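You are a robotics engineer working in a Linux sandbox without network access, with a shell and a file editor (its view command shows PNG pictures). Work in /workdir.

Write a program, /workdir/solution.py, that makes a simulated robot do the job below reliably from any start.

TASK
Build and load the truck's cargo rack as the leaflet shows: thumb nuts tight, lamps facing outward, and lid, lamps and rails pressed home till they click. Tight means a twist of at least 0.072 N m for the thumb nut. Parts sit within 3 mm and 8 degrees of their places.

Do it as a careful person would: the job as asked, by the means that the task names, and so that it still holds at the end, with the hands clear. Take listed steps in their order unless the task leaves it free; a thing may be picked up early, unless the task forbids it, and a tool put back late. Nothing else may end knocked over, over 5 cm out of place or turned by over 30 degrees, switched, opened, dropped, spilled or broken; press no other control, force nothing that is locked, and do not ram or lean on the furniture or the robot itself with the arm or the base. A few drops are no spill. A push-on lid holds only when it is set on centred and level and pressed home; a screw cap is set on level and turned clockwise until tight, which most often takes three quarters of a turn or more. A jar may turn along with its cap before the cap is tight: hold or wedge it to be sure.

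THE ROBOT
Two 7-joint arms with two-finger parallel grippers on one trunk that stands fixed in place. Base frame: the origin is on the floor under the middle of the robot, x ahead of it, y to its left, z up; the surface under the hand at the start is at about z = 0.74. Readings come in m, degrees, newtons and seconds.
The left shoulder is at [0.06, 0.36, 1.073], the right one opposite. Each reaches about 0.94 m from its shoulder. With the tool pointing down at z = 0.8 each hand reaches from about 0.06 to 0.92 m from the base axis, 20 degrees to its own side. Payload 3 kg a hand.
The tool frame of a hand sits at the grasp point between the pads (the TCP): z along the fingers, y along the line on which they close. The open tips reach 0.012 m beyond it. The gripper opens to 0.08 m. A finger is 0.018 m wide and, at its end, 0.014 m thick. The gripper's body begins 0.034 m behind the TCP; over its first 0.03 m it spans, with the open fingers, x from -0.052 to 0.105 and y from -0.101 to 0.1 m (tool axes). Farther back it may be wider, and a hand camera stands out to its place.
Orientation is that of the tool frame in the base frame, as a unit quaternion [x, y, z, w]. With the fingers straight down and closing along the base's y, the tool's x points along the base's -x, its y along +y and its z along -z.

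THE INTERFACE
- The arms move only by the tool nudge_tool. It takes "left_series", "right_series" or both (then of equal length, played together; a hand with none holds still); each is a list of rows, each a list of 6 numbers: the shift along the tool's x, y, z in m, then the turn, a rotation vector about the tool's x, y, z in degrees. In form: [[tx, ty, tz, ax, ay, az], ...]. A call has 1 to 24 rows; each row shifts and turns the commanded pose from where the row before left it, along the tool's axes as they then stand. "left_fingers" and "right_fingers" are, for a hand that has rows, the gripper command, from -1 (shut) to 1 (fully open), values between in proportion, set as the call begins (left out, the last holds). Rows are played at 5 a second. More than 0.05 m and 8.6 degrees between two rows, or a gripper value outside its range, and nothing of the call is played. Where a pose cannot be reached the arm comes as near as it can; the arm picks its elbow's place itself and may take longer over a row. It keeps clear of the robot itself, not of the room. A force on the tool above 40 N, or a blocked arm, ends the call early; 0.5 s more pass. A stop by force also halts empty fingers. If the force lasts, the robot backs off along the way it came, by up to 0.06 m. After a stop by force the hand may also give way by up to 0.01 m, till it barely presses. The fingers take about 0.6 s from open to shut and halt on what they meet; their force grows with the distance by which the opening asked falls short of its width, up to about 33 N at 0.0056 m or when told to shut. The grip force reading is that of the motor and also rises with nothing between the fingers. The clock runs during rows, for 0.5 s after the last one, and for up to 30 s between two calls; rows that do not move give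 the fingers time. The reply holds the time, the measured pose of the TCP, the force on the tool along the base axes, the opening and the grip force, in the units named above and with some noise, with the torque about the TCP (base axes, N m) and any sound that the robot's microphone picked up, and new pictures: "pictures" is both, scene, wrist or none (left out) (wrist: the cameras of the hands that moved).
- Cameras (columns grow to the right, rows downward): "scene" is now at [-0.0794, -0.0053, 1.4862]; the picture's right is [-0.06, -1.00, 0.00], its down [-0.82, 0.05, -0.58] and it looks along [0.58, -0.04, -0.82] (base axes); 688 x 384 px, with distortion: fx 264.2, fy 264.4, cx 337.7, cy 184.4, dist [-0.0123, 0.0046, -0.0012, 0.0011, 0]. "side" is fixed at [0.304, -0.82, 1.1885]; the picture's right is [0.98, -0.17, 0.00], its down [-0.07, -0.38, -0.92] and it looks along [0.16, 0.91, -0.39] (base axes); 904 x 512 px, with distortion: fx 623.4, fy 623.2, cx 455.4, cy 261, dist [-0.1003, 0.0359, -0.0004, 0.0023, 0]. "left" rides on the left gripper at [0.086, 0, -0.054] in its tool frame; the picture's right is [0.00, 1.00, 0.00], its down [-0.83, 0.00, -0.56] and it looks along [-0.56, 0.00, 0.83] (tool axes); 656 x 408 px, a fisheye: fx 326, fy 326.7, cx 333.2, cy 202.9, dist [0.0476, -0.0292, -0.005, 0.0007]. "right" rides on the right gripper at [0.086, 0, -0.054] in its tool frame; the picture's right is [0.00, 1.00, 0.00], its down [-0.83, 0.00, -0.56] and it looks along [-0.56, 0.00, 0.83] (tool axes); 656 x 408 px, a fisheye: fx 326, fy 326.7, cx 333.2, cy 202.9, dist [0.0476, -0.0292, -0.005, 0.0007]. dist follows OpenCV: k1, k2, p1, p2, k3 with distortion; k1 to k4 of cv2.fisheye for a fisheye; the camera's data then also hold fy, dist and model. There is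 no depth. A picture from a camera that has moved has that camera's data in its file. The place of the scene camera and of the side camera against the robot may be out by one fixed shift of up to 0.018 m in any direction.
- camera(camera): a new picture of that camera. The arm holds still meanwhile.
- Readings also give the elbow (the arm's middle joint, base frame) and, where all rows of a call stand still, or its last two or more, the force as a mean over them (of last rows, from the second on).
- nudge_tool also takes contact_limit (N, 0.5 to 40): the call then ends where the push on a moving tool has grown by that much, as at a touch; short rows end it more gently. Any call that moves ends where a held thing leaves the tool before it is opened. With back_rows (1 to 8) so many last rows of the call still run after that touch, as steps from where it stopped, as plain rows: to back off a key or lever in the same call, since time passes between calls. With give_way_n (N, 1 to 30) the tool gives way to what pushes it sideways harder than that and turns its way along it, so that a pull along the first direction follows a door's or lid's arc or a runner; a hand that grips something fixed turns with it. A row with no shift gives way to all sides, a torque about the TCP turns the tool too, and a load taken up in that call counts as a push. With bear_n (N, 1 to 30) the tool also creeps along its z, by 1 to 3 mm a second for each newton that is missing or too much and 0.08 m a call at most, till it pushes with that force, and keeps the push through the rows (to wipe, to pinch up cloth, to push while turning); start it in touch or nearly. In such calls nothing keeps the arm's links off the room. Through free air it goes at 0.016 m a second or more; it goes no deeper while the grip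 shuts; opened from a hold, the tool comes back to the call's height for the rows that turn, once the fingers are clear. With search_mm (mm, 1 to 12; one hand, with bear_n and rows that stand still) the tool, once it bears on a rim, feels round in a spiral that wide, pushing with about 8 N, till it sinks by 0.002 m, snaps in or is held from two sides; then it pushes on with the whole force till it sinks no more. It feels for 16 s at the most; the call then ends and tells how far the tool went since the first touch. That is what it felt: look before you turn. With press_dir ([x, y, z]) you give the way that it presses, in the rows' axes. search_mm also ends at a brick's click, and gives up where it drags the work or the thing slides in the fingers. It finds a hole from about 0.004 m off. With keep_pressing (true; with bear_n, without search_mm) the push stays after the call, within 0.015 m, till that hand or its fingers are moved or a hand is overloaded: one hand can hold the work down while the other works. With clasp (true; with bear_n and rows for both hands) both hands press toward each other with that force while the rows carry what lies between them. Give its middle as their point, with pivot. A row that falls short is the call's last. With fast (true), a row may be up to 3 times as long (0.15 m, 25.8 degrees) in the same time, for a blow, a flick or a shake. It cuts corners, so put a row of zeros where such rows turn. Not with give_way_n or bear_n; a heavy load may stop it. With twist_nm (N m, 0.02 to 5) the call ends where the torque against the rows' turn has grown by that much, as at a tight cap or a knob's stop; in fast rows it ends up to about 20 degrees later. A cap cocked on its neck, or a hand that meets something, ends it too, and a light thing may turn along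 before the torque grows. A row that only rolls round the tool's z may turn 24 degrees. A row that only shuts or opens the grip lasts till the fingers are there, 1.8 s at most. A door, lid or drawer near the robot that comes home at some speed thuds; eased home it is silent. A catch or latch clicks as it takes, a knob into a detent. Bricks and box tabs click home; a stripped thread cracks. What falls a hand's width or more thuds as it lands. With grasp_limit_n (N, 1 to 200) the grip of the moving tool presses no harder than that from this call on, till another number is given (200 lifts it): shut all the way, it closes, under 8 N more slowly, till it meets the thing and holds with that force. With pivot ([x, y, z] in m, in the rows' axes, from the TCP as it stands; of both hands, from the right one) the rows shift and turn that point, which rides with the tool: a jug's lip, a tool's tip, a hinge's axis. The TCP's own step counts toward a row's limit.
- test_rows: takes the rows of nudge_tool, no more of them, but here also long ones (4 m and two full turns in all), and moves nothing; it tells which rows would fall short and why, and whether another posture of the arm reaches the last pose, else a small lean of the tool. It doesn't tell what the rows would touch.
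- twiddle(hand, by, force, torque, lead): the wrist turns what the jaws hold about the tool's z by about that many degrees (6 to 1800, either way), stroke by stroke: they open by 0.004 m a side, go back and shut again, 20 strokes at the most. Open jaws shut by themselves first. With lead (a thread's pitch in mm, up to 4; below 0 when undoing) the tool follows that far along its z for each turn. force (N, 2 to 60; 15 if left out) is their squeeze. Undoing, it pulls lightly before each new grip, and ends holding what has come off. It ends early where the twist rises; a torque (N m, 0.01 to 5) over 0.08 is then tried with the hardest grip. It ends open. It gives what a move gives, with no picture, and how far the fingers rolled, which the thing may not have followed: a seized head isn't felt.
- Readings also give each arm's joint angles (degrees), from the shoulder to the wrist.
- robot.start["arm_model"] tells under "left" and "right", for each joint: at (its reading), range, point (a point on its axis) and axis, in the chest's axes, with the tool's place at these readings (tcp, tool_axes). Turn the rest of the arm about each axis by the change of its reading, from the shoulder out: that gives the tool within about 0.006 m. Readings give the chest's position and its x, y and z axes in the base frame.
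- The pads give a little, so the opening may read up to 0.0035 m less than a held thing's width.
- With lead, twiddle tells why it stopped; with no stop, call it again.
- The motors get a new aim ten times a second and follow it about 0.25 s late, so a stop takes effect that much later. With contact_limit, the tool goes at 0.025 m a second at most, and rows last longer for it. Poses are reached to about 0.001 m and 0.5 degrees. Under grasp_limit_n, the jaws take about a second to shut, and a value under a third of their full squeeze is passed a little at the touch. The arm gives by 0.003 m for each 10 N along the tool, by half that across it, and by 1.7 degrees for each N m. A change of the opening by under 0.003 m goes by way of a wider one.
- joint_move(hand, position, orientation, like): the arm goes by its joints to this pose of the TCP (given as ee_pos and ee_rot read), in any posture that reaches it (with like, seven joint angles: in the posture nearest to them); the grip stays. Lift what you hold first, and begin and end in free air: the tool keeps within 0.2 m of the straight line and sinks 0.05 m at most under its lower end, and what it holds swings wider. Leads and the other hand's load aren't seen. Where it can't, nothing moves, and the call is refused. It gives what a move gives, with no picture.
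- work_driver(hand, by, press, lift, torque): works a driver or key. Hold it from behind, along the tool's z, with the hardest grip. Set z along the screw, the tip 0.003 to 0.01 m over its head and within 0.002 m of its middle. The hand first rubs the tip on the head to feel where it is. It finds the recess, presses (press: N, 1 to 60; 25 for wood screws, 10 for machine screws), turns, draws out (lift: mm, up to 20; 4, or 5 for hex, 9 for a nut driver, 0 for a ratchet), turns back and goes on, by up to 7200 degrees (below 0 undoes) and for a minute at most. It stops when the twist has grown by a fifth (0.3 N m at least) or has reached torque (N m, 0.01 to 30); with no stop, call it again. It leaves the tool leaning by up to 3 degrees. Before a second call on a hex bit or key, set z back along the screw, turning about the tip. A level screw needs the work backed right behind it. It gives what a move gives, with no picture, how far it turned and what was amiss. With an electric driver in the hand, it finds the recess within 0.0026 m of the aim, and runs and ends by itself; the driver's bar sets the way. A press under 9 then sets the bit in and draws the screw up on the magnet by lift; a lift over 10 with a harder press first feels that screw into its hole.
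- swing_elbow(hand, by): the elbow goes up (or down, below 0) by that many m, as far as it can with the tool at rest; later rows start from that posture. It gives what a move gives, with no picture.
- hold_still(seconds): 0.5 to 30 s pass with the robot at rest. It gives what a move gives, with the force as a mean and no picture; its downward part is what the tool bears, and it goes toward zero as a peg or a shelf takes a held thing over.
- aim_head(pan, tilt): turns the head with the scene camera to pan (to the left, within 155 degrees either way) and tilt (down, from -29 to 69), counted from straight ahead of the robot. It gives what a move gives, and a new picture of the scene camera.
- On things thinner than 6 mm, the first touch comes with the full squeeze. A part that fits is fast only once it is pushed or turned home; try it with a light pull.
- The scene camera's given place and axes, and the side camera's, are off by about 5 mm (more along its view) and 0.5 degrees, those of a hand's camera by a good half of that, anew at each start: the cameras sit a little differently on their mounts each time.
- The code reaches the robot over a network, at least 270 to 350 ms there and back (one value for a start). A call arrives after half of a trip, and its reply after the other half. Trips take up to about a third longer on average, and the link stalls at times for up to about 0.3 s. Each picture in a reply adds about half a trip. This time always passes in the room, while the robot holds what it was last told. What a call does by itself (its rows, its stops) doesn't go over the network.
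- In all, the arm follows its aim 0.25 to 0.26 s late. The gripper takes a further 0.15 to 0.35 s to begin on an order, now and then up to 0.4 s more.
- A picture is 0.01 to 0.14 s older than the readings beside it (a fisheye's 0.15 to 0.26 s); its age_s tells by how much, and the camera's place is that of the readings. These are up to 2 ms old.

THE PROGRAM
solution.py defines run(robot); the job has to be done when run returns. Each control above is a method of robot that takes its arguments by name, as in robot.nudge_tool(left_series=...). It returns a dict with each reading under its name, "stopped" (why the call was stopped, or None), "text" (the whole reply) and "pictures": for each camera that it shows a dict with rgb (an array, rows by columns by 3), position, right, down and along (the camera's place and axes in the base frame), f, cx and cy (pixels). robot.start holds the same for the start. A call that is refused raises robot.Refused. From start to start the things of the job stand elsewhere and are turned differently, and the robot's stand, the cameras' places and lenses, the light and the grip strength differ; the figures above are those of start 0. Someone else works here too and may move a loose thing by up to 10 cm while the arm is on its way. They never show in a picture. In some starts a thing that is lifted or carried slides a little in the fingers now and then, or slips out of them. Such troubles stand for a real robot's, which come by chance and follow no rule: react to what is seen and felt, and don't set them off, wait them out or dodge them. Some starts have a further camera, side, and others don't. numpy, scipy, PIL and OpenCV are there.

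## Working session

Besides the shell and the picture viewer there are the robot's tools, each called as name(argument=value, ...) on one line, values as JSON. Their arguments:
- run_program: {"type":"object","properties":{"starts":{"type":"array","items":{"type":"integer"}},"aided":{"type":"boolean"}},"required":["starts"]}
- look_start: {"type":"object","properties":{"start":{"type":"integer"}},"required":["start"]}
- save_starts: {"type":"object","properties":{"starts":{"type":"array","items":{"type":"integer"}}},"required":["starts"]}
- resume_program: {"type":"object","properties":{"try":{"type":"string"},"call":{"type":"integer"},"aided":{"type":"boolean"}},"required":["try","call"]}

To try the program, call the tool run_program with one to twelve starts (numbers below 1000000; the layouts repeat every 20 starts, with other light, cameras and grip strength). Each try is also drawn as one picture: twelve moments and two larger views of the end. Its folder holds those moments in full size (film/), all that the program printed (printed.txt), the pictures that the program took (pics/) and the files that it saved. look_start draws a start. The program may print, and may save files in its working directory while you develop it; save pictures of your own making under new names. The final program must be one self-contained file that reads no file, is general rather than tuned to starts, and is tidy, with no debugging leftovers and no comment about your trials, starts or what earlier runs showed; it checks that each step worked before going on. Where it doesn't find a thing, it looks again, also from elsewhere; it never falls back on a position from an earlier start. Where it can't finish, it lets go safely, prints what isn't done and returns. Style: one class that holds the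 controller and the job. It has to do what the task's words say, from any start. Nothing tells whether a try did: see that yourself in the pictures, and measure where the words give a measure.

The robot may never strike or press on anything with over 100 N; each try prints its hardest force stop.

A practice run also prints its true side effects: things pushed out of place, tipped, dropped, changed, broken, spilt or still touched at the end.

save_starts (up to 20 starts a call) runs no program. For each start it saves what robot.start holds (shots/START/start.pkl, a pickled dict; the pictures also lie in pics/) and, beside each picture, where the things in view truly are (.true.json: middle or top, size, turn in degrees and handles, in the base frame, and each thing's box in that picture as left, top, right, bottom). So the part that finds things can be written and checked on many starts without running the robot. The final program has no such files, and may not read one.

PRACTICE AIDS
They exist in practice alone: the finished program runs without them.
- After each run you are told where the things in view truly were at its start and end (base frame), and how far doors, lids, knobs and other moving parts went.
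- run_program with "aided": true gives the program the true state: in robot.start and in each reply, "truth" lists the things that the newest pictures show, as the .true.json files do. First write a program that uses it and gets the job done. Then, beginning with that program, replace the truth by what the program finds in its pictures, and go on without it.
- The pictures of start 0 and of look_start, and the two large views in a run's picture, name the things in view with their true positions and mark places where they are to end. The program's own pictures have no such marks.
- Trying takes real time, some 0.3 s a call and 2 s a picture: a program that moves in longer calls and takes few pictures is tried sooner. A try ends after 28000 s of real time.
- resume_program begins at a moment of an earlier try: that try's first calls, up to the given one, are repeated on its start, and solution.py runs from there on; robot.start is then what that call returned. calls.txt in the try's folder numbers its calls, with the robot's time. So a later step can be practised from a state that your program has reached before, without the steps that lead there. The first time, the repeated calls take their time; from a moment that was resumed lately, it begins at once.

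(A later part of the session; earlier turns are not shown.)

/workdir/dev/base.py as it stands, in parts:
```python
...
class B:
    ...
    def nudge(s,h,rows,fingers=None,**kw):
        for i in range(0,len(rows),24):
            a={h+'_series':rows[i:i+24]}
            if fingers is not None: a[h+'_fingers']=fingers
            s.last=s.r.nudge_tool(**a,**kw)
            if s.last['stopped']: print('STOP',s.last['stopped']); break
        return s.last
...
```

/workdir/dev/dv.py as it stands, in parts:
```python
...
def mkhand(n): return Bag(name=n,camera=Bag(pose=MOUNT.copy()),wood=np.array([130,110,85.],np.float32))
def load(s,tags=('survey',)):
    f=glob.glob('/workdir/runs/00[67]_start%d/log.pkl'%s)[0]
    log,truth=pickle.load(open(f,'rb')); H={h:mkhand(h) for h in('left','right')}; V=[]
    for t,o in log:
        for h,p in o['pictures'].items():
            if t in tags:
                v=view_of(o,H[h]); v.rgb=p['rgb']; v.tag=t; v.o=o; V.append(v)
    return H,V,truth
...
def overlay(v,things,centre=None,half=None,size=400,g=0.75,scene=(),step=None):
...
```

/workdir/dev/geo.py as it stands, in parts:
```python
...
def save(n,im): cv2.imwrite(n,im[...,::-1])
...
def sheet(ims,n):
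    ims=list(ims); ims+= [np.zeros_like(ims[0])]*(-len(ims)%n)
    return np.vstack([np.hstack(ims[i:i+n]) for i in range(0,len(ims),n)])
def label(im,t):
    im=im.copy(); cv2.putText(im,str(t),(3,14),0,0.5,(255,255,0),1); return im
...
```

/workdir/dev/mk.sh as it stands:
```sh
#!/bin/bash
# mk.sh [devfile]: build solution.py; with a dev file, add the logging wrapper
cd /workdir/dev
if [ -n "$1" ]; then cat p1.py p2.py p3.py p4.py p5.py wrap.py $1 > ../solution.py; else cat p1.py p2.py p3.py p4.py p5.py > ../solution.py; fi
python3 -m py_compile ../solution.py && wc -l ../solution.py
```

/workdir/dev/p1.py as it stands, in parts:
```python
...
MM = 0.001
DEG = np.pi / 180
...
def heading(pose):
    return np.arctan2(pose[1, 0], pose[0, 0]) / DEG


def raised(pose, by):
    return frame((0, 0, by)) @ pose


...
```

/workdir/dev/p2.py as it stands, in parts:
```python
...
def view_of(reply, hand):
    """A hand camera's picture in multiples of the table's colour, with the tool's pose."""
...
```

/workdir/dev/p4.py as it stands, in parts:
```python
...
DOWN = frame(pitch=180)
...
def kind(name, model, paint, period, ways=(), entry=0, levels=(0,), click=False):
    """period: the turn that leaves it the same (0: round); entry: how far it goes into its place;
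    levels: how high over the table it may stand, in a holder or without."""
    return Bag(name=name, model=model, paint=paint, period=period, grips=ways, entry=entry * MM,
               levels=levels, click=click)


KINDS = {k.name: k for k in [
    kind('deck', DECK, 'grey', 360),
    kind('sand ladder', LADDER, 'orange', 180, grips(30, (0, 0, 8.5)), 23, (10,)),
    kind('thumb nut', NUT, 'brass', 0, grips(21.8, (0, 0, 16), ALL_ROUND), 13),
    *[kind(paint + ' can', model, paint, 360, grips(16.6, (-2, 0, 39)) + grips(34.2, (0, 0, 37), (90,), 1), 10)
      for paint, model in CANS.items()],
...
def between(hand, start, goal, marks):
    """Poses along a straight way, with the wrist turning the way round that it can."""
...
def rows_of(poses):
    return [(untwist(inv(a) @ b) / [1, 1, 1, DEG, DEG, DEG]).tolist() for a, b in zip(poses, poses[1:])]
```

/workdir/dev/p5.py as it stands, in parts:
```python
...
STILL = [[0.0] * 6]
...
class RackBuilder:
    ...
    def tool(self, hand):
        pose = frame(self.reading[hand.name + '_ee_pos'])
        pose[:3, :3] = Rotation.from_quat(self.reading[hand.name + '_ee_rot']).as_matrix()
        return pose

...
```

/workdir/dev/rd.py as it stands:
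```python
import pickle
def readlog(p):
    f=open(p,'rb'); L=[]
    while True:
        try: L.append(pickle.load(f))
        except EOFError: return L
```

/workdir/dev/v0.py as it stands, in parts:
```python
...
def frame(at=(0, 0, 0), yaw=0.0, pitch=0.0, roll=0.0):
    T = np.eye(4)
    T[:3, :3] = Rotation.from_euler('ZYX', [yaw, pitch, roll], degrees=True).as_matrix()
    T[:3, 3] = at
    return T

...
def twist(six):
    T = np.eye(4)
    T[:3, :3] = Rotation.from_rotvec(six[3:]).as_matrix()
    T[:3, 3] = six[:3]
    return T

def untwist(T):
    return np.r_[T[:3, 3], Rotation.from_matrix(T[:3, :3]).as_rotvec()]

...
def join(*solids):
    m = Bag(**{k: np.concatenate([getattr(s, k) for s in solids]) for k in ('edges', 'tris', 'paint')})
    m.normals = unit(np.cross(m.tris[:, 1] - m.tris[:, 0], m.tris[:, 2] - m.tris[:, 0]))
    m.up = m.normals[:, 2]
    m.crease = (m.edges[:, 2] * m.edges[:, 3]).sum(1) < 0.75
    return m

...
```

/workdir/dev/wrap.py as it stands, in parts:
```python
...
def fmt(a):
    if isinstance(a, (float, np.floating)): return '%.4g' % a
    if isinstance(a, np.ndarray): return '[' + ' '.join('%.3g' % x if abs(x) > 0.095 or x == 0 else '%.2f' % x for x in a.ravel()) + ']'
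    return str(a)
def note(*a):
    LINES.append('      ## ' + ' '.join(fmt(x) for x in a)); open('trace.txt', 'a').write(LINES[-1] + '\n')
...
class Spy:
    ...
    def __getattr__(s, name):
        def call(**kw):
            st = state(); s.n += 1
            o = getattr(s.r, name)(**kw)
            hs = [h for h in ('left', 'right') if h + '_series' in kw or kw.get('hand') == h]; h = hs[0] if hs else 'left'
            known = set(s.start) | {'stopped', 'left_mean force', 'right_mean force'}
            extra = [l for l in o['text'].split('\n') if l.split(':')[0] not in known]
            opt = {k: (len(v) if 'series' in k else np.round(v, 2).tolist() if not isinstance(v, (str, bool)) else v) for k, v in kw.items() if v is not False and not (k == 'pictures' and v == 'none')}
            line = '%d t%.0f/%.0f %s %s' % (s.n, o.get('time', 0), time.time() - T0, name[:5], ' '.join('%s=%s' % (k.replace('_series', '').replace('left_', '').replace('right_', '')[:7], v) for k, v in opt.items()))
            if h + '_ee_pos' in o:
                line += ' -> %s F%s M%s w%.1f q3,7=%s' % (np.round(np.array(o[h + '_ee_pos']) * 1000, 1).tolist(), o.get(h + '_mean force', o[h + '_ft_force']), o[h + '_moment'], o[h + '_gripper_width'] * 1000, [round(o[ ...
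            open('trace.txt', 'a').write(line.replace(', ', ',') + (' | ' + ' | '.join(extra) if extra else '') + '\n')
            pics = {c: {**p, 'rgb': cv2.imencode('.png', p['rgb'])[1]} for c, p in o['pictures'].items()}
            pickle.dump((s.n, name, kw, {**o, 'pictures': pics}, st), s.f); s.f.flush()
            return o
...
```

```bash
cd /workdir/dev; cat > a1.py <<'E'
from dv import *
from rd import *
import sys
def tl(o,h):
    p=frame(o[h+'_ee_pos']); p[:3,:3]=Rotation.from_quat(o[h+'_ee_rot']).as_matrix(); return p
for s in (1,2):
    L=readlog('/workdir/runs/008_start%d/log.pkl'%s)
    st=pickle.load(open('/workdir/shots/%d/start.pkl'%s,'rb'))
    aim={h:tl(st,h) for h in('left','right')}
    for n,name,kw,o,_ in L[:-1]:
        for h in aim:
            if h+'_series' in kw:
                for r in kw[h+'_series']: aim[h]=aim[h]@twist(np.array(r)*[1,1,1,DEG,DEG,DEG])
                t=tl(o,h)
                if n<34: print(n,h[0],len(kw[h+'_series']),'F' if kw.get('fast') else ' ','S' if o['stopped'] else ' ',(t[:3,3]-aim[h][:3,3])/MM,untwist(inv(aim[h])@t)[3:]/DEG,np.round(o[h+'_joint angles']))
                if o['stopped'] or 'bear_n' in kw: aim[h][2,3]=t[2,3]
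    print()
E
python3 a1.py
```

```text
1 l 11 F   [-1.5 -0.4 -0.7] [-0.13 -0.18  0.1 ] [  8.  -4.  -4. 126.   0.  73.   3.]
1 r 11 F   [-0.6 -0.6  0.4] [0.08 0.06 0.24] [ 10.   6.  18. 114.   5.  74.  26.]
2 l 9 F   [-0.1   1.34  0.31] [0.21 0.26 0.25] [ 6. 21. -4. 93.  2. 77.  1.]
2 r 9 F   [-0.4   0.5  -1.17] [ 0.02 -0.07 -0.12] [11. 31. 14. 79. -3. 80. 24.]
3 l 13 F   [-0.32  0.42 -0.52] [-0.02 -0.26  0.13] [  7. -34.  -2. 154.   0.  74.   6.]
3 r 13 F   [-0.7   0.53  0.24] [ 0.03 -0.14 -0.12] [ 16. -18.  21. 140.  16.  71.  28.]
4 l 11 F   [ 0.06 -1.08  0.82] [-0.11 -0.2  -0.11] [ 20. -18.  16. 139.  14.  71.  29.]
4 r 11 F   [ 1.39 -0.07 -0.86] [ 0.03 -0.21 -0.12] [  3. -33.   2. 153.   2.  75.   4.]
5 l 9 F   [ 0.96 -1.04  0.39] [ 0.22 -0.03  0.04] [ 15.   6.  13. 113.   6.  74.  25.]
5 r 9 F   [ 0.09  0.06 -0.19] [ 0.05 -0.15 -0.23] [  2.  -4.   1. 126.   1.  73.   3.]
6 l 9 F   [ 0.66 -0.5  -1.13] [ 0.    0.07 -0.11] [14. 30. 10. 79. -1. 80. 24.]
6 r 9 F   [0.19 0.42 0.21] [-0.01 -0.05  0.11] [ 2. 20.  1. 94.  0. 76.  3.]
7 r 9 F   [-0.66 -0.28  0.79] [-0.1  -0.05 -0.12] [-12. -37. -11. 164.  -8.  53. -16.]
8 l 12 F   [-1.03  0.88 -1.39] [0.31 0.22 0.02] [ 24.  -3.  20. 163.   4.  20.  54.]
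9 l 3     [ 0.98 -0.87 -1.19] [-0.03  0.18  0.33] [ 24.   8.  16. 161. -13.  12.  66.]
10 l 6     [ 0.23 -0.2  -0.78] [ 0.12 -0.14  0.08] [ 30.  14.   8. 160. -21.   6.  73.]
11 l 2     [ 0.23 -0.2  -0.68] [ 0.12 -0.14  0.08] [ 30.  14.   8. 160. -21.   6.  73.]
12 l 17 F   [ 1.41 -1.96  0.55] [-0.09  0.   -0.37] [ 10.  23.  20. 134. -18.  26. -47.]
13 l 2     [ 1.12 -1.47 -0.25] [-0.01  0.11 -0.36] [ 10.  24.  19. 134. -18.  24. -47.]
14 l 4   S [ 0.24 -1.05  2.64] [-0.01 -0.03 -0.18] [ 11.  26.  18. 134. -20.  23. -46.]
15 l 2     [ 0.24 -1.05  0.  ] [-0.01 -0.03 -0.18] [ 11.  26.  18. 134. -20.  23. -46.]
16 l 5 F   [ 0.33  0.29 -0.29] [-0.01 -0.03 -0.18] [  7.  16.  23. 136. -13.  30. -51.]
17 l 11 F   [ 0.97 -1.37 -0.4 ] [ 0.04 -0.24 -0.05] [ 17.  26.   4. 118.  -3.  36.  25.]
18 l 3     [ 1.01 -1.3  -0.4 ] [ 0.03  0.22 -0.28] [ 17.  31.   4. 118.  -4.  32.  25.]
19 l 6     [ 1.15 -0.61  0.21] [ 0.03  0.1  -0.05] [ 18.  35.   3. 117.  -4.  28.  25.]
20 l 2     [ 1.05 -0.71  0.21] [ 0.03  0.1  -0.05] [ 18.  35.   3. 117.  -4.  28.  25.]
21 l 23 F   [ 0.44 -1.38 -1.57] [-0.02  0.12 -0.28] [  -4.   23.   34.  140.  -32.   24. -124.]
22 l 2     [ 1.07 -0.66 -1.15] [-0.04 -0.09  0.07] [  -4.   24.   33.  139.  -32.   24. -124.]
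23 l 4   S [ 0.38 -0.55  1.77] [ 0.06 -0.07  0.07] [  -2.   26.   31.  138.  -35.   23. -122.]
24 l 2     [ 0.38 -0.45 -0.1 ] [-0.05 -0.07  0.07] [  -2.   26.   31.  138.  -35.   23. -122.]
25 l 5 F   [-0.55 -0.1   0.31] [ 0.06 -0.07  0.07] [ -10.   16.   42.  141.  -22.   29. -131.]
26 l 11 F   [ 1.15 -0.55  0.41] [ 0.23 -0.07  0.05] [ -2.  16.  21. 135. -11.  30. -51.]
27 l 3     [-0.31 -0.49  1.12] [-0.08 -0.26  0.04] [  2.  23.  17. 135. -17.  23. -47.]
28 l 6     [ 1.09 -0.36 -0.17] [-0.09 -0.1   0.02] [  4.  28.  15. 133. -20.  21. -45.]
29 l 2     [ 1.09 -0.56  0.03] [-0.09 -0.1   0.02] [  4.  28.  15. 133. -20.  21. -45.]
30 l 16 F   [ 0.85 -0.8  -0.39] [0.07 0.13 0.18] [ 21.  16.  14. 147. -11.  19.  44.]
31 l 2     [ 0.55 -1.43  0.7 ] [ 0.07 -0.16 -0.05] [ 22.  17.  13. 146. -13.  18.  45.]
32 l 4   S [ 1.8  -0.37  3.69] [0.07 0.12 0.19] [ 22.  19.  12. 146. -14.  16.  45.]
33 l 2     [ 1.8  -0.37  0.  ] [0.07 0.12 0.19] [ 22.  19.  12. 146. -14.  16.  45.]

1 l 9 F   [-0.5 -0.2  0.4] [ 0.13  0.06 -0.1 ] [  5.  -4.  -1. 126.   1.  74.   3.]
1 r 9 F   [0.9 1.3 0.8] [ 0.1  -0.07  0.13] [ 14.   6.  13. 113.   6.  74.  26.]
2 l 9 F   [-1.5   2.06 -1.37] [ 0.12 -0.18 -0.11] [ 4. 20. -2. 95.  1. 75.  2.]
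2 r 9 F   [-1.6  -0.98 -0.41] [ 0.01  0.03 -0.  ] [14. 30. 10. 80. -1. 80. 23.]
3 l 13 F   [-1.    1.35  0.81] [ 0.08 -0.01  0.24] [  5. -33.  -0. 153.   1.  76.   4.]
3 r 13 F   [ 1.   -3.61  0.26] [ 0.04 -0.02 -0.23] [ 19. -18.  17. 140.  14.  70.  28.]
4 l 11 F   [1.14 0.64 2.89] [0.11 0.17 0.02] [ 17. -17.  18. 139.  15.  71.  28.]
4 r 11 F   [-2.38 -2.62  1.76] [-0.01  0.04  0.11] [  6. -34.  -1. 154.   1.  76.   6.]
5 l 9 F   [0.64 1.28 0.54] [ 0.14  0.1  -0.21] [ 13.   6.  15. 114.   6.  73.  26.]
5 r 9 F   [-0.18 -0.33  1.55] [ 0.13  0.21 -0.1 ] [  6.  -4.  -2. 125.   1.  74.   3.]
6 l 9 F   [-0.65 -0.64  0.27] [-0.22  0.08 -0.25] [13. 30. 12. 79. -2. 80. 24.]
6 r 9 F   [-1.37  0.24 -1.23] [ 0.12  0.08 -0.  ] [ 5. 20. -2. 95.  1. 75.  2.]
7 l 13 F   [-2.23 -1.83 -1.97] [0.09 0.08 0.13] [-12. -36. -11. 164.  -8.  52. -16.]
8 r 10 F   [ 0.57 -0.07 -1.36] [ 0.16  0.28 -0.01] [  0.  48.  11.  78. -10.  54. -67.]
9 r 3 F   [ 0.32 -0.1  -1.08] [-0.19 -0.02 -0.17] [  0.  55.  10.  77. -11.  49. -66.]
10 r 6     [-0.15 -0.13 -0.6 ] [-0.1   0.06 -0.01] [  1.  58.  10.  76. -11.  47. -66.]
11 r 2     [ 0.05 -0.43 -1.  ] [-0.1   0.06 -0.01] [  1.  58.  10.  76. -11.  47. -66.]
12 r 17 F   [-0.15 -0.5  -2.95] [ 0.27  0.11 -0.13] [ 30.  41.   0. 102.  -0.  37.  28.]
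13 r 2     [ 0.18 -0.53 -2.17] [-0.08 -0.16  0.03] [ 29.  42.   0. 102.  -0.  36.  28.]
14 r 3   S [ 0.24 -0.02 10.32] [-0.2 -0.2  0.2] [ 29.  42.   0. 101.  -0.  37.  28.]
15 r 2   S [-2.76 -0.02 -7.4 ] [-0.31 -0.66  0.2 ] [ 29.  43.   0. 102.  -0.  35.  28.]
16 r 2     [-2.76 -0.22 -0.1 ] [-0.31 -0.66  0.2 ] [ 29.  43.   0. 102.  -0.  35.  28.]
17 r 5 F   [-4.84  0.23 -0.71] [-0.31 -0.66  0.2 ] [ 29.  34.   0. 104.  -0.  42.  28.]
18 r 8 F   [-3.05 -0.36  0.44] [ 0.05 -0.45  0.11] [13. 41.  1. 90. -1. 49. -1.]
19 r 3     [-1.94  0.56  0.71] [-0.07 -0.58  0.3 ] [14. 46.  0. 90. -0. 44.  2.]
20 r 8     [-1.39 -2.17  0.98] [-0.17 -0.71  0.49] [13. 50.  0. 89. -0. 41.  1.]
21 r 2     [-1.39 -2.17  1.18] [-0.15 -0.82  0.02] [13. 50.  1. 89. -0. 41.  1.]
22 r 15 F   [-3.33  1.24 -2.22] [ 0.37 -0.24  0.41] [ 16.  34.  16. 115. -16.  34. -47.]
23 r 2     [-2.81  0.46 -1.27] [ 0.33 -0.16  0.18] [ 15.  34.  16. 115. -17.  33. -48.]
24 r 4   S [-2.88 -0.07  1.68] [ 0.28 -0.1  -0.04] [ 16.  36.  16. 115. -18.  31. -48.]
25 r 2     [-2.98 -0.07  0.  ] [ 0.28 -0.1  -0.04] [ 16.  36.  16. 115. -18.  31. -48.]
26 r 5 F   [-2.42  0.9  -1.51] [ 0.36 -0.17 -0.04] [ 14.  28.  19. 116. -15.  38. -50.]
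27 r 11 F   [-3.73  1.24 -2.2 ] [ 0.55 -0.52 -0.14] [ -5.   7.  13. 149.  -3.  24. -57.]
28 r 3     [-3.82  1.53 -1.7 ] [ 0.3  -0.56  0.34] [ -3.  15.  10. 148.  -8.  18. -53.]
29 r 8     [-2.39 -0.17 -2.01] [ 0.14 -0.53  0.25] [ -1.  22.   7. 146. -12.  13. -52.]
30 r 2     [-2.39 -0.27 -2.11] [ 0.14 -0.53  0.25] [ -1.  22.   7. 146. -12.  13. -52.]
31 r 16 F   [-1.66  0.12 -0.1 ] [ 0.74 -0.18  0.12] [ 18.  38.  18. 110. -20.  35. -43.]
32 r 2     [-1.18  1.22  0.46] [ 0.7   0.03 -0.03] [ 18.  38.  18. 109. -19.  35. -43.]
33 r 3   S [-1.69  0.7   3.62] [ 0.66 -0.25  0.39] [ 18.  40.  18. 110. -20.  34. -43.]
```

```bash
cd /workdir; sed -n 24,36p runs/008_start0/calls.txt | cut -c1-200;  sed -E 's/ \| (left|right) joints allow[^|]*//g; s/the force on the tool changed by as much as was asked[^|]*/CONTACT/' runs/008_start0/trace.txt | sed -n '7,52p' | cut -c1-260
```

```text
24 88.1 s nudge_tool
25 90.0 s nudge_tool
26 93.6 s nudge_tool
27 95.2 s nudge_tool
28 97.0 s nudge_tool
29 98.6 s nudge_tool
30 102.8 s nudge_tool
31 104.4 s nudge_tool
32 106.1 s nudge_tool
33 170.0 s twiddle
34 232.5 s twiddle
35 267.1 s twiddle
36 268.9 s nudge_tool
      ## PART sand ladder left 3.141 [0.343 0.259 0.75] [-0.00 -0 -180]
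7 t52/110 nudge right=9 fast=True -> [359.2,-478.3,1001.8] F[0.6,0.2,0.7] M[-0.01,-0.04,0.05] w80.0 q3,7=[-16,-13]
8 t55/115 nudge left=13 fast=True picture=wrist fingers=0.0 -> [344.0,258.2,854.8] F[0.14,-0.06,0.36] M[-0.02,-0.01,0.01] w40.1 q3,7=[9,-89]
      ## look 0.7591 [0.102 -0.02 -0.00 -0.00 -0.00 -0.181]
9 t57/116 nudge left=3 fast=True -> [343.6,257.8,773.8] F[0.1,-0.4,1.0] M[0.0,-0.04,-0.02] w40.1 q3,7=[-2,-74]
10 t58/117 nudge left=4 contact=3 -> [342.5,259.0,759.1] F[0.0,0.1,-0.9] M[0.02,0.0,0.01] w40.1 q3,7=[-4,-74]
11 t60/118 nudge left=2 fingers=-1.0 -> [342.4,258.9,759.1] F[0.03,-0.08,-0.02] M[-0.01,-0.02,-0.03] w29.2 q3,7=[-5,-74]
      ## grip None -0.0008 [0.05 -0.658 -0.725 0.00 -0.00 -0.123]
12 t64/124 nudge left=16 fast=True picture=wrist -> [466.3,47.6,804.2] F[0.15,0.39,-0.36] M[0.01,-0.01,0.03] w29.2 q3,7=[26,-35]
      ## deck 0.6258 [-0.509 0.296 -0.06 0.01 0.00 -0.04]
      ## held 0.5362 [-0.307 -0.04 -0.04 0.01 -0.176 0.08]
13 t65/127 nudge left=2 -> [467.4,49.4,796.5] F[-0.5,0.3,-0.5] M[-0.02,0.01,-0.01] w29.2 q3,7=[25,-35]
14 t68/130 nudge left=6 contact=5 -> [468.2,49.4,771.1] F[-0.7,0.4,0.0] M[0.04,0.03,-0.02] w29.2 q3,7=[22,-32]| stopped in row 6 (left hand): CONTACT
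      ## feel [0.371 0.441 -0.09 -0.386 -0.09 -0.0973]
15 t70/132 nudge left=2 fingers=-0.15 -> [468.2,49.4,771.1] F[-0.03,0.19,0.04] M[-0.01,0.01,0.02] w33.8 q3,7=[22,-32]
16 t72/136 nudge left=5 fast=True picture=wrist -> [468.2,48.8,853.7] F[-0.59,-0.03,0.06] M[0.02,0.01,0.0] w33.8 q3,7=[31,-40]
      ## check 0.6926 [0.222 -0.489 -0.203 0.00 0.08 -0.03]
      ## PART sand ladder left 6.492 [0.403 0.243 0.75] [-0.00 -0 -180]
17 t75/140 nudge left=10 fast=True picture=wrist fingers=0.0 -> [403.6,243.0,856.9] F[-0.04,-0.08,-0.09] M[0.01,0.0,-0.02] w40.1 q3,7=[33,-91]
      ## look 0.7865 [0.255 0.489 0.00 -0.00 -0.00 -0.08]
18 t76/141 nudge left=3 fast=True -> [403.2,242.5,774.9] F[-0.8,1.1,-0.1] M[-0.01,-0.03,-0.01] w40.1 q3,7=[15,-61]
19 t78/142 nudge left=4 contact=3 -> [402.2,243.3,758.4] F[-0.9,-0.5,0.9] M[-0.01,-0.01,-0.02] w40.1 q3,7=[7,-56]
20 t80/143 nudge left=2 fingers=-1.0 -> [402.3,243.5,758.3] F[0.1,0.07,-0.11] M[0.0,-0.01,0.02] w29.1 q3,7=[6,-56]
      ## grip None -0.0009 [0.406 -0.412 0.07 -0.259 0.524 0.01]
21 t83/148 nudge left=15 fast=True picture=wrist -> [468.0,49.0,804.2] F[0.01,0.22,-0.35] M[-0.01,0.01,-0.01] w29.1 q3,7=[30,-33]
      ## deck 0.6283 [0.157 -0.337 0.216 0.01 0.01 0.02]
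      ## held 0.5018 [-0.62 0.02 -0.2 0.03 -0.59 -0.02]
22 t85/150 nudge left=2 -> [467.0,49.4,796.0] F[-0.4,-0.3,0.1] M[0.01,0.01,0.02] w29.1 q3,7=[28,-31]
23 t87/152 nudge left=5 contact=5 -> [467.6,49.1,778.2] F[-1.4,-0.4,0.2] M[-0.01,0.02,0.0] w29.1 q3,7=[26,-30]| stopped in row 5 (left hand): CONTACT
      ## feel [-0.08 0.256 -2.93 0.05 0.05 -0.01]
24 t88/154 nudge left=2 fingers=-0.15 -> [467.6,49.1,778.2] F[-0.09,0.21,-0.05] M[-0.01,-0.01,-0.03] w34.1 q3,7=[26,-30]
25 t90/157 nudge left=5 fast=True picture=wrist -> [467.4,49.6,855.1] F[-0.11,0.05,0.3] M[-0.03,-0.01,0.01] w34.1 q3,7=[36,-38]
      ## check 0.4969 [-0.125 -0.27 -0.129 0.01 -0.02 -0.24]
      ## PART thumb nut left 3.614 [0.673 0.267 0.74] [0.00 0 60]
26 t94/161 nudge left=10 fast=True picture=wrist fingers=-0.2 -> [673.8,266.6,854.7] F[0.09,0.22,0.18] M[0.01,-0.02,0.02] w32.2 q3,7=[22,-41]
      ## look 0.62 [-0.179 0.01 -0.00 0.00 -0.00 -0.00]
27 t95/163 nudge left=3 fast=True -> [673.7,267.4,777.2] F[0.9,-0.5,0.1] M[-0.01,-0.02,-0.02] w32.2 q3,7=[18,-39]
28 t97/165 nudge left=5 contact=3 -> [672.5,265.6,753.8] F[0.6,-0.1,-0.7] M[-0.04,-0.02,0.02] w32.2 q3,7=[17,-38]
29 t99/166 nudge left=2 fingers=-1.0 -> [672.5,265.6,753.6] F[0.04,-0.07,-0.32] M[-0.01,0.0,0.01] w20.9 q3,7=[17,-37]
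      ## grip None -0.0009 [-0.665 -1.19 2.27 -0.06 -0.0987 -0.471]
30 t103/174 nudge left=17 fast=True picture=wrist -> [467.6,85.6,809.6] F[0.15,0.17,-0.49] M[0.02,-0.01,0.01] w20.9 q3,7=[30,-37]
      ## deck 0.6516 [-0.177 0.07 -0.08 0.00 0.00 0.01]
      ## held 0.2901 [0.147 -0.04 -0.01 0.02 -0.03 0.00]
31 t104/176 nudge left=2 -> [467.3,84.4,801.4] F[0.0,-0.5,-0.8] M[-0.03,0.03,0.0] w20.9 q3,7=[29,-36]
32 t106/180 nudge left=4 contact=5 -> [468.6,84.1,790.0] F[-0.2,0.2,-0.2] M[-0.02,0.03,0.01] w20.9 q3,7=[27,-34]| stopped in row 4 (left hand): CONTACT
      ## feel [-0.501 0.46 -4.31 0.04 -0.04 0.101]
```

```bash
cd /workdir/dev; cat > lg.py <<'E'
"""read dev logs back into views and scenes"""
from dv import *
from rd import readlog
def tl(o,h):
    p=frame(o[h+'_ee_pos']); p[:3,:3]=Rotation.from_quat(o[h+'_ee_rot']).as_matrix(); return p
class Log:
    def __init__(s,run):
        s.L=readlog(glob.glob('/workdir/runs/%s/log.pkl'%run)[0]); s.by={l[0]:l for l in s.L}
        s.H={h:mkhand(h) for h in('left','right')}
        for h in s.H: s.H[h].camera.pose=s.L[-1][4]['mounts'][h]
    def view(s,n,h=None):
        o=s.by[n][3]; h=h or list(o['pictures'])[0]
        p=o['pictures'][h]; p={**p,'rgb':cv2.imdecode(p['rgb'],1)}
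        v=view_of({**o,'pictures':{h:p}},s.H[h]); v.rgb=p['rgb']; v.o=o; v.n=n; return v
    def scene(s,n):
        n=min(k for k in s.by if k>=n)
        return [Bag(kind=KINDS[k],model=KINDS[k].model,pose=p,hand=s.H.get(h)) for k,p,h,*_ in s.by[n][4]['scene']]
    def pics(s): return [l[0] for l in s.L if l[3]['pictures']]
E
cat > a2.py <<'E'
from lg import *
ims=[]
for s in range(4):
    g=Log('008_start%d'%s)
    for n in g.pics():
        held=[t for t in g.scene(n+1) if t.hand]
        if held and any(t.hand for t in g.scene(n)):
            v=g.view(n); ims.append(label(overlay(v,held,half=0.045,size=380,scene=v.fingers,step=0.003),'%d/%d %s'%(s,n,held[0].kind.name)))
print(len(ims)); save('a',sheet(ims,4))
E
grep -n "def save\|def sheet\|def label" -A6 geo.py | head -40
```

```text
37:def save(n,im): cv2.imwrite(n,im[...,::-1])
38-def gam(i,g=0.7,k=1.1): return np.clip(255*(i/255.)**g*k,0,255).astype(np.uint8)
39-def crop(p,X,half=0.03,size=300):
40-    # perspective re-projection centred on X, upright
41-    X=np.array(X,float); a=X-np.array(p['position']); a/=np.linalg.norm(a)
42-    r=np.cross(a,[0,0,1.0]) if abs(a[2])<0.98 else -np.array(p['right'])
43-    r=r-a*(r@a); r/=np.linalg.norm(r); d=np.cross(a,r)
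--
45:def sheet(ims,n):
46-    ims=list(ims); ims+= [np.zeros_like(ims[0])]*(-len(ims)%n)
47-    return np.vstack([np.hstack(ims[i:i+n]) for i in range(0,len(ims),n)])
48:def label(im,t):
49-    im=im.copy(); cv2.putText(im,str(t),(3,14),0,0.5,(255,255,0),1); return im
50-def grid(im,res,step=0.01):
51-    im=im.copy(); h,w=im.shape[:2]
52-    for k in range(-40,41):
53-        x=int(round(w/2+k*step/res-.5)); y=int(round(h/2-k*step/res-.5))
54-        if 0<=x<w: cv2.line(im,(x,0),(x,8),(255,0,0),1); cv2.putText(im,str(int(round(k*step*1000))),(x-10,20),0,0.35,(255,0,0),1)
```

```bash
cd /workdir/dev; sed -i "s#save('a',#save('/workdir/v/a.png',#" a2.py; python3 a2.py
python3 - <<'E'
import re
s=open('/workdir/dev/wrap.py').read()
s=s.replace("extra = [l for l in o['text'].split('\\n') if l.split(':')[0] not in known]","extra = [l.replace('the force on the tool changed by as much as was asked; the commanded pose now lies on the row\\'s line, as far along as the tool got', 'CONTACT') for l in o['text'].split('\\n') if l.split(':')[0] not in known and 'joints allow' not in l]")
open('/workdir/dev/wrap.py','w').write(s)
E
cat > x2.py <<'E'
def DEV(job, robot):
    r = job.robot
    if robot.start['time'] < 1:
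        h = job.hands[1]; aim = job.tool(h)
        def go(tag, goal, still=0, **kw):
            nonlocal aim
            n = kw.pop('n', None)
            rows = rows_of(between(h, aim, goal, (1 - np.cos(np.linspace(0, np.pi, n + 1))) / 2))
            o = job.nudge(h, rows + STILL * still, **kw); aim = goal
            e = [(job.tool(h)[:3, 3] - aim[:3, 3]) / MM]
            for k in range(2):
                job.nudge(h, STILL * 2); e.append((job.tool(h)[:3, 3] - aim[:3, 3]) / MM)
            open('out.txt', 'a').write('%s %s %s\n' % (tag, ' '.join(fmt(x) for x in e), np.round(o['right_joint angles'])))
        for k in range(8):
            P = frame((0.6 + 0.02 * (k % 3), -0.05 + 0.03 * (k % 2), 0.87), yaw=20 * (k % 4)) @ DOWN
            go('far ', frame((0.65, -0.3, 0.9)) @ DOWN, n=22 if k % 2 else 9, fast=not k % 2)
            go('back', P, n=22 if k % 2 else 9, fast=not k % 2)
            go('down', raised(P, -0.03), n=4)
            go('feel', raised(P, -0.042), n=4, contact_limit=5)
            go('tiny', frame((0.001, 0, -0.042)) @ P, n=1)
            go('tiny', frame((0.001, 0.001, -0.042)) @ P, n=1)
        return
    h = job.hands[0]
    key = "left joints allow a turn about the tool's z of"
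    def deck(o): return [(t['centre'], t['yaw']) for t in o.get('truth', []) if 'deck' in t['name']]
    def roll(by, lead=0, **kw):
        n = int(np.ceil(abs(by) / 20))
        return job.nudge(h, [[0, 0, lead * by / 360 / n, 0, 0, by / n]] * n, **kw)
    def torque(n=6): return np.mean([job.nudge(h, STILL)['left_moment'] for k in range(n)], 0)
    o = job.nudge(h, STILL * 2); note(o.get(key))
    fwd, back = 150, -150
    o = roll(fwd - 80, 0.0008, twist_nm=0.08)
    for k in range(12):
        job.nudge(h, STILL * 2, 0.028)
        o = roll(-220); note(o.get(key))
        job.nudge(h, STILL * 2, 0)
        o = roll(220, 0.0008, twist_nm=0.08, pictures='wrist'); note(o.get(key), deck(o))
        if o['stopped']: break
    note('T', torque())
    for k in range(14):
        o = roll(2, pictures='wrist'); note('T', torque(), heading(job.tool(h)), deck(o))
    for k in range(3): note('hold', r.hold_still(seconds=2)['left_moment'])
    job.nudge(h, STILL * 2, 0.028); note('T', torque())
E
./mk.sh x2.py
```

```text
16
949 ../solution.py
```

View /workdir/v/a.png

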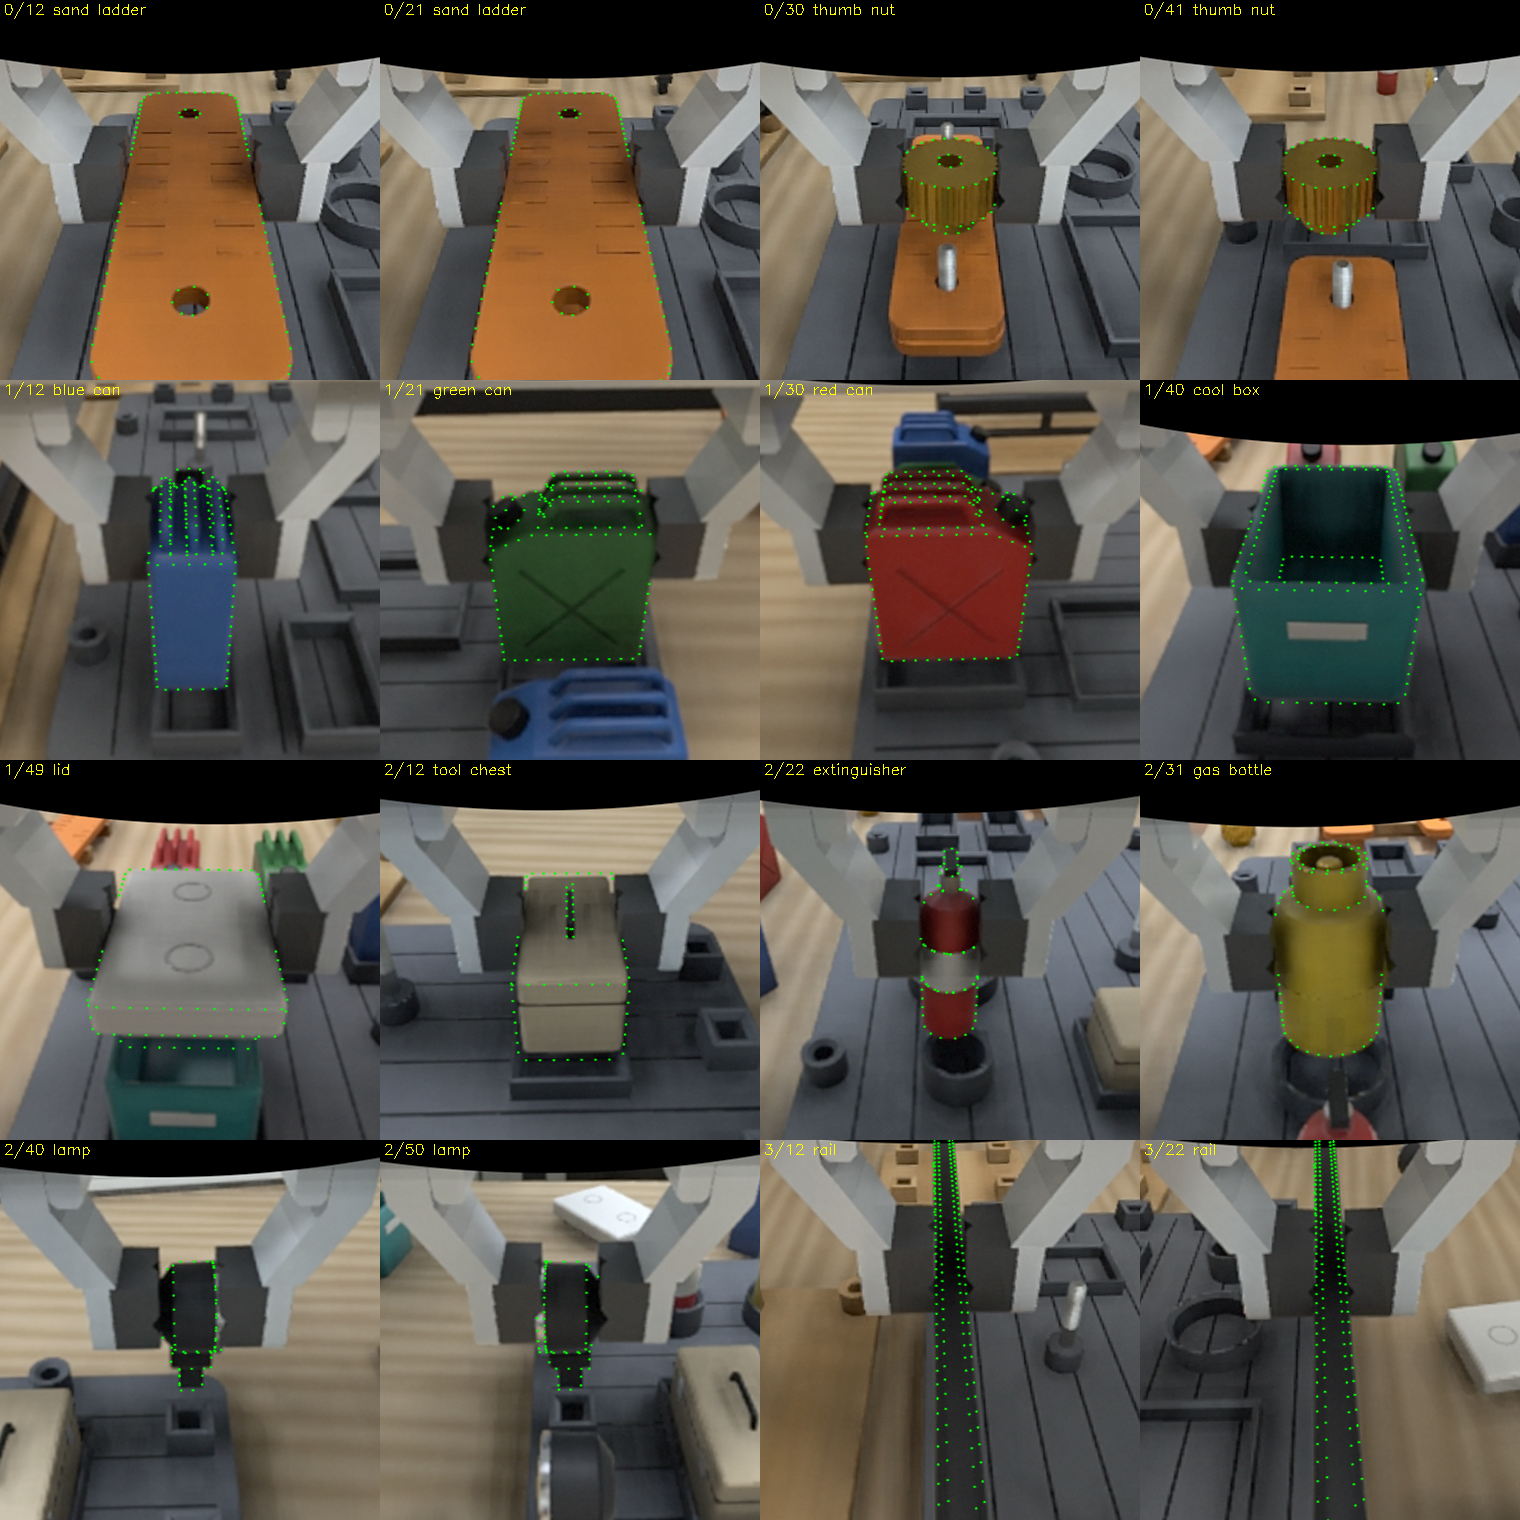

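run_program(starts=[2], aided=true)

```text
start 2: the program ran to its end; ended at 222 s after 144 calls; force stops 0; side effects: none; picture: runs/009_start2/film.png
truly, at the start (base frame, m): cargo rack deck middle [0.599, 0.032, 0.762], turned -89.0 degrees; sand ladder middle [0.575, 0.236, 0.752], turned -85.0 degrees; sand ladder middle [0.636, 0.242, 0.752], turned -85.0 degrees; red jerry can middle [0.464, 0.089, 0.764], turned 81.0 degrees; green jerry can middle [0.542, 0.325, 0.764], turned 7.0 degrees; blue jerry can middle [0.481, 0.019, 0.764], turned 139.0 degrees; model cool box middle [0.497, -0.187, 0.755], turned -100.0 degrees; model gas bottle middle [0.497, -0.292, 0.763], turned -9.0 degrees; model fire extinguisher middle [0.738, -0.193, 0.763], turned -167.0 degrees; model tool chest middle [0.787, -0.256, 0.751], turned -11.0 degrees; thumb nut middle [0.509, 0.203, 0.748], turned 42.0 degrees; thumb nut middle [0.733, 0.258, 0.748], turned 77.0 degrees; cool box lid middle [0.47, -0.058, 0.747], turned -145.0 degrees; model spot lamp middle [0.43, 0.012, 0.757], turned -157.0 degrees; model spot lamp middle [0.753, -0.102, 0.757], turned -77.0 degrees; model spot lamp middle [0.736, -0.29, 0.757], turned 117.0 degrees
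truly, at the end (base frame, m): cargo rack deck middle [0.599, 0.032, 0.762], turned -89.0 degrees; sand ladder middle [0.575, 0.236, 0.752], turned -85.0 degrees; sand ladder middle [0.636, 0.242, 0.752], turned -85.0 degrees; red jerry can middle [0.464, 0.089, 0.764], turned 81.0 degrees; green jerry can middle [0.542, 0.325, 0.764], turned 7.0 degrees; blue jerry can middle [0.481, 0.019, 0.764], turned 139.0 degrees; model cool box middle [0.497, -0.187, 0.755], turned -100.0 degrees; model gas bottle middle [0.497, -0.292, 0.763], turned -9.0 degrees; model fire extinguisher middle [0.738, -0.193, 0.763], turned -167.0 degrees; model tool chest middle [0.787, -0.256, 0.751], turned -11.0 degrees; thumb nut middle [0.509, 0.203, 0.748], turned 42.0 degrees; thumb nut middle [0.733, 0.258, 0.748], turned 77.0 degrees; cool box lid middle [0.47, -0.058, 0.747], turned -145.0 degrees; model spot lamp middle [0.43, 0.012, 0.757], turned -157.0 degrees; model spot lamp middle [0.753, -0.102, 0.757], turned -77.0 degrees; model spot lamp middle [0.736, -0.29, 0.757], turned 117.0 degrees
```

resume_program(try="008_start0", call=32, aided=true)

```text
start 0: the program ran to its end; ended at 328 s after 156 calls; force stops 0; side effects: none; picture: runs/010_start0/film.png
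truly, at the start (base frame, m): cargo rack deck middle [0.434, 0.036, 0.762], turned -91.0 degrees; sand ladder middle [0.343, 0.259, 0.752], turned -105.0 degrees; sand ladder middle [0.403, 0.243, 0.752], turned -105.0 degrees; red jerry can middle [0.497, 0.267, 0.764], turned 2.0 degrees; green jerry can middle [0.475, 0.199, 0.764], turned -18.0 degrees; blue jerry can middle [0.281, 0.058, 0.764], turned 45.0 degrees; model cool box middle [0.356, -0.293, 0.755], turned -180.0 degrees; model gas bottle middle [0.375, -0.207, 0.763], turned -154.0 degrees; model fire extinguisher middle [0.426, -0.194, 0.763], turned 55.0 degrees; model tool chest middle [0.627, -0.202, 0.751], turned -88.0 degrees; thumb nut middle [0.673, 0.268, 0.748], turned -54.0 degrees; thumb nut middle [0.557, 0.202, 0.748], turned -164.0 degrees; cool box lid middle [0.303, -0.107, 0.747], turned 70.0 degrees; model spot lamp middle [0.318, -0.215, 0.757], turned 44.0 degrees; model spot lamp middle [0.281, -0.008, 0.757], turned -33.0 degrees; model spot lamp middle [0.4, -0.152, 0.757], turned 2.0 degrees
truly, at the end (base frame, m): cargo rack deck middle [0.431, 0.037, 0.762], turned -95.0 degrees; sand ladder middle [0.465, 0.048, 0.764], turned -95.0 degrees; sand ladder middle [0.465, 0.048, 0.769], turned -95.0 degrees; red jerry can middle [0.497, 0.267, 0.764], turned 2.0 degrees; green jerry can middle [0.475, 0.199, 0.764], turned -18.0 degrees; blue jerry can middle [0.281, 0.058, 0.764], turned 45.0 degrees; model cool box middle [0.356, -0.293, 0.755], turned -180.0 degrees; model gas bottle middle [0.375, -0.207, 0.763], turned -154.0 degrees; model fire extinguisher middle [0.426, -0.194, 0.763], turned 55.0 degrees; model tool chest middle [0.627, -0.202, 0.751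], turned -88.0 degrees; thumb nut middle [0.468, 0.084, 0.78], turned -116.0 degrees; thumb nut middle [0.557, 0.202, 0.748], turned -164.0 degrees; cool box lid middle [0.303, -0.107, 0.747], turned 70.0 degrees; model spot lamp middle [0.318, -0.215, 0.757], turned 44.0 degrees; model spot lamp middle [0.281, -0.008, 0.757], turned -33.0 degrees; model spot lamp middle [0.4, -0.152, 0.757], turned 2.0 degrees
```

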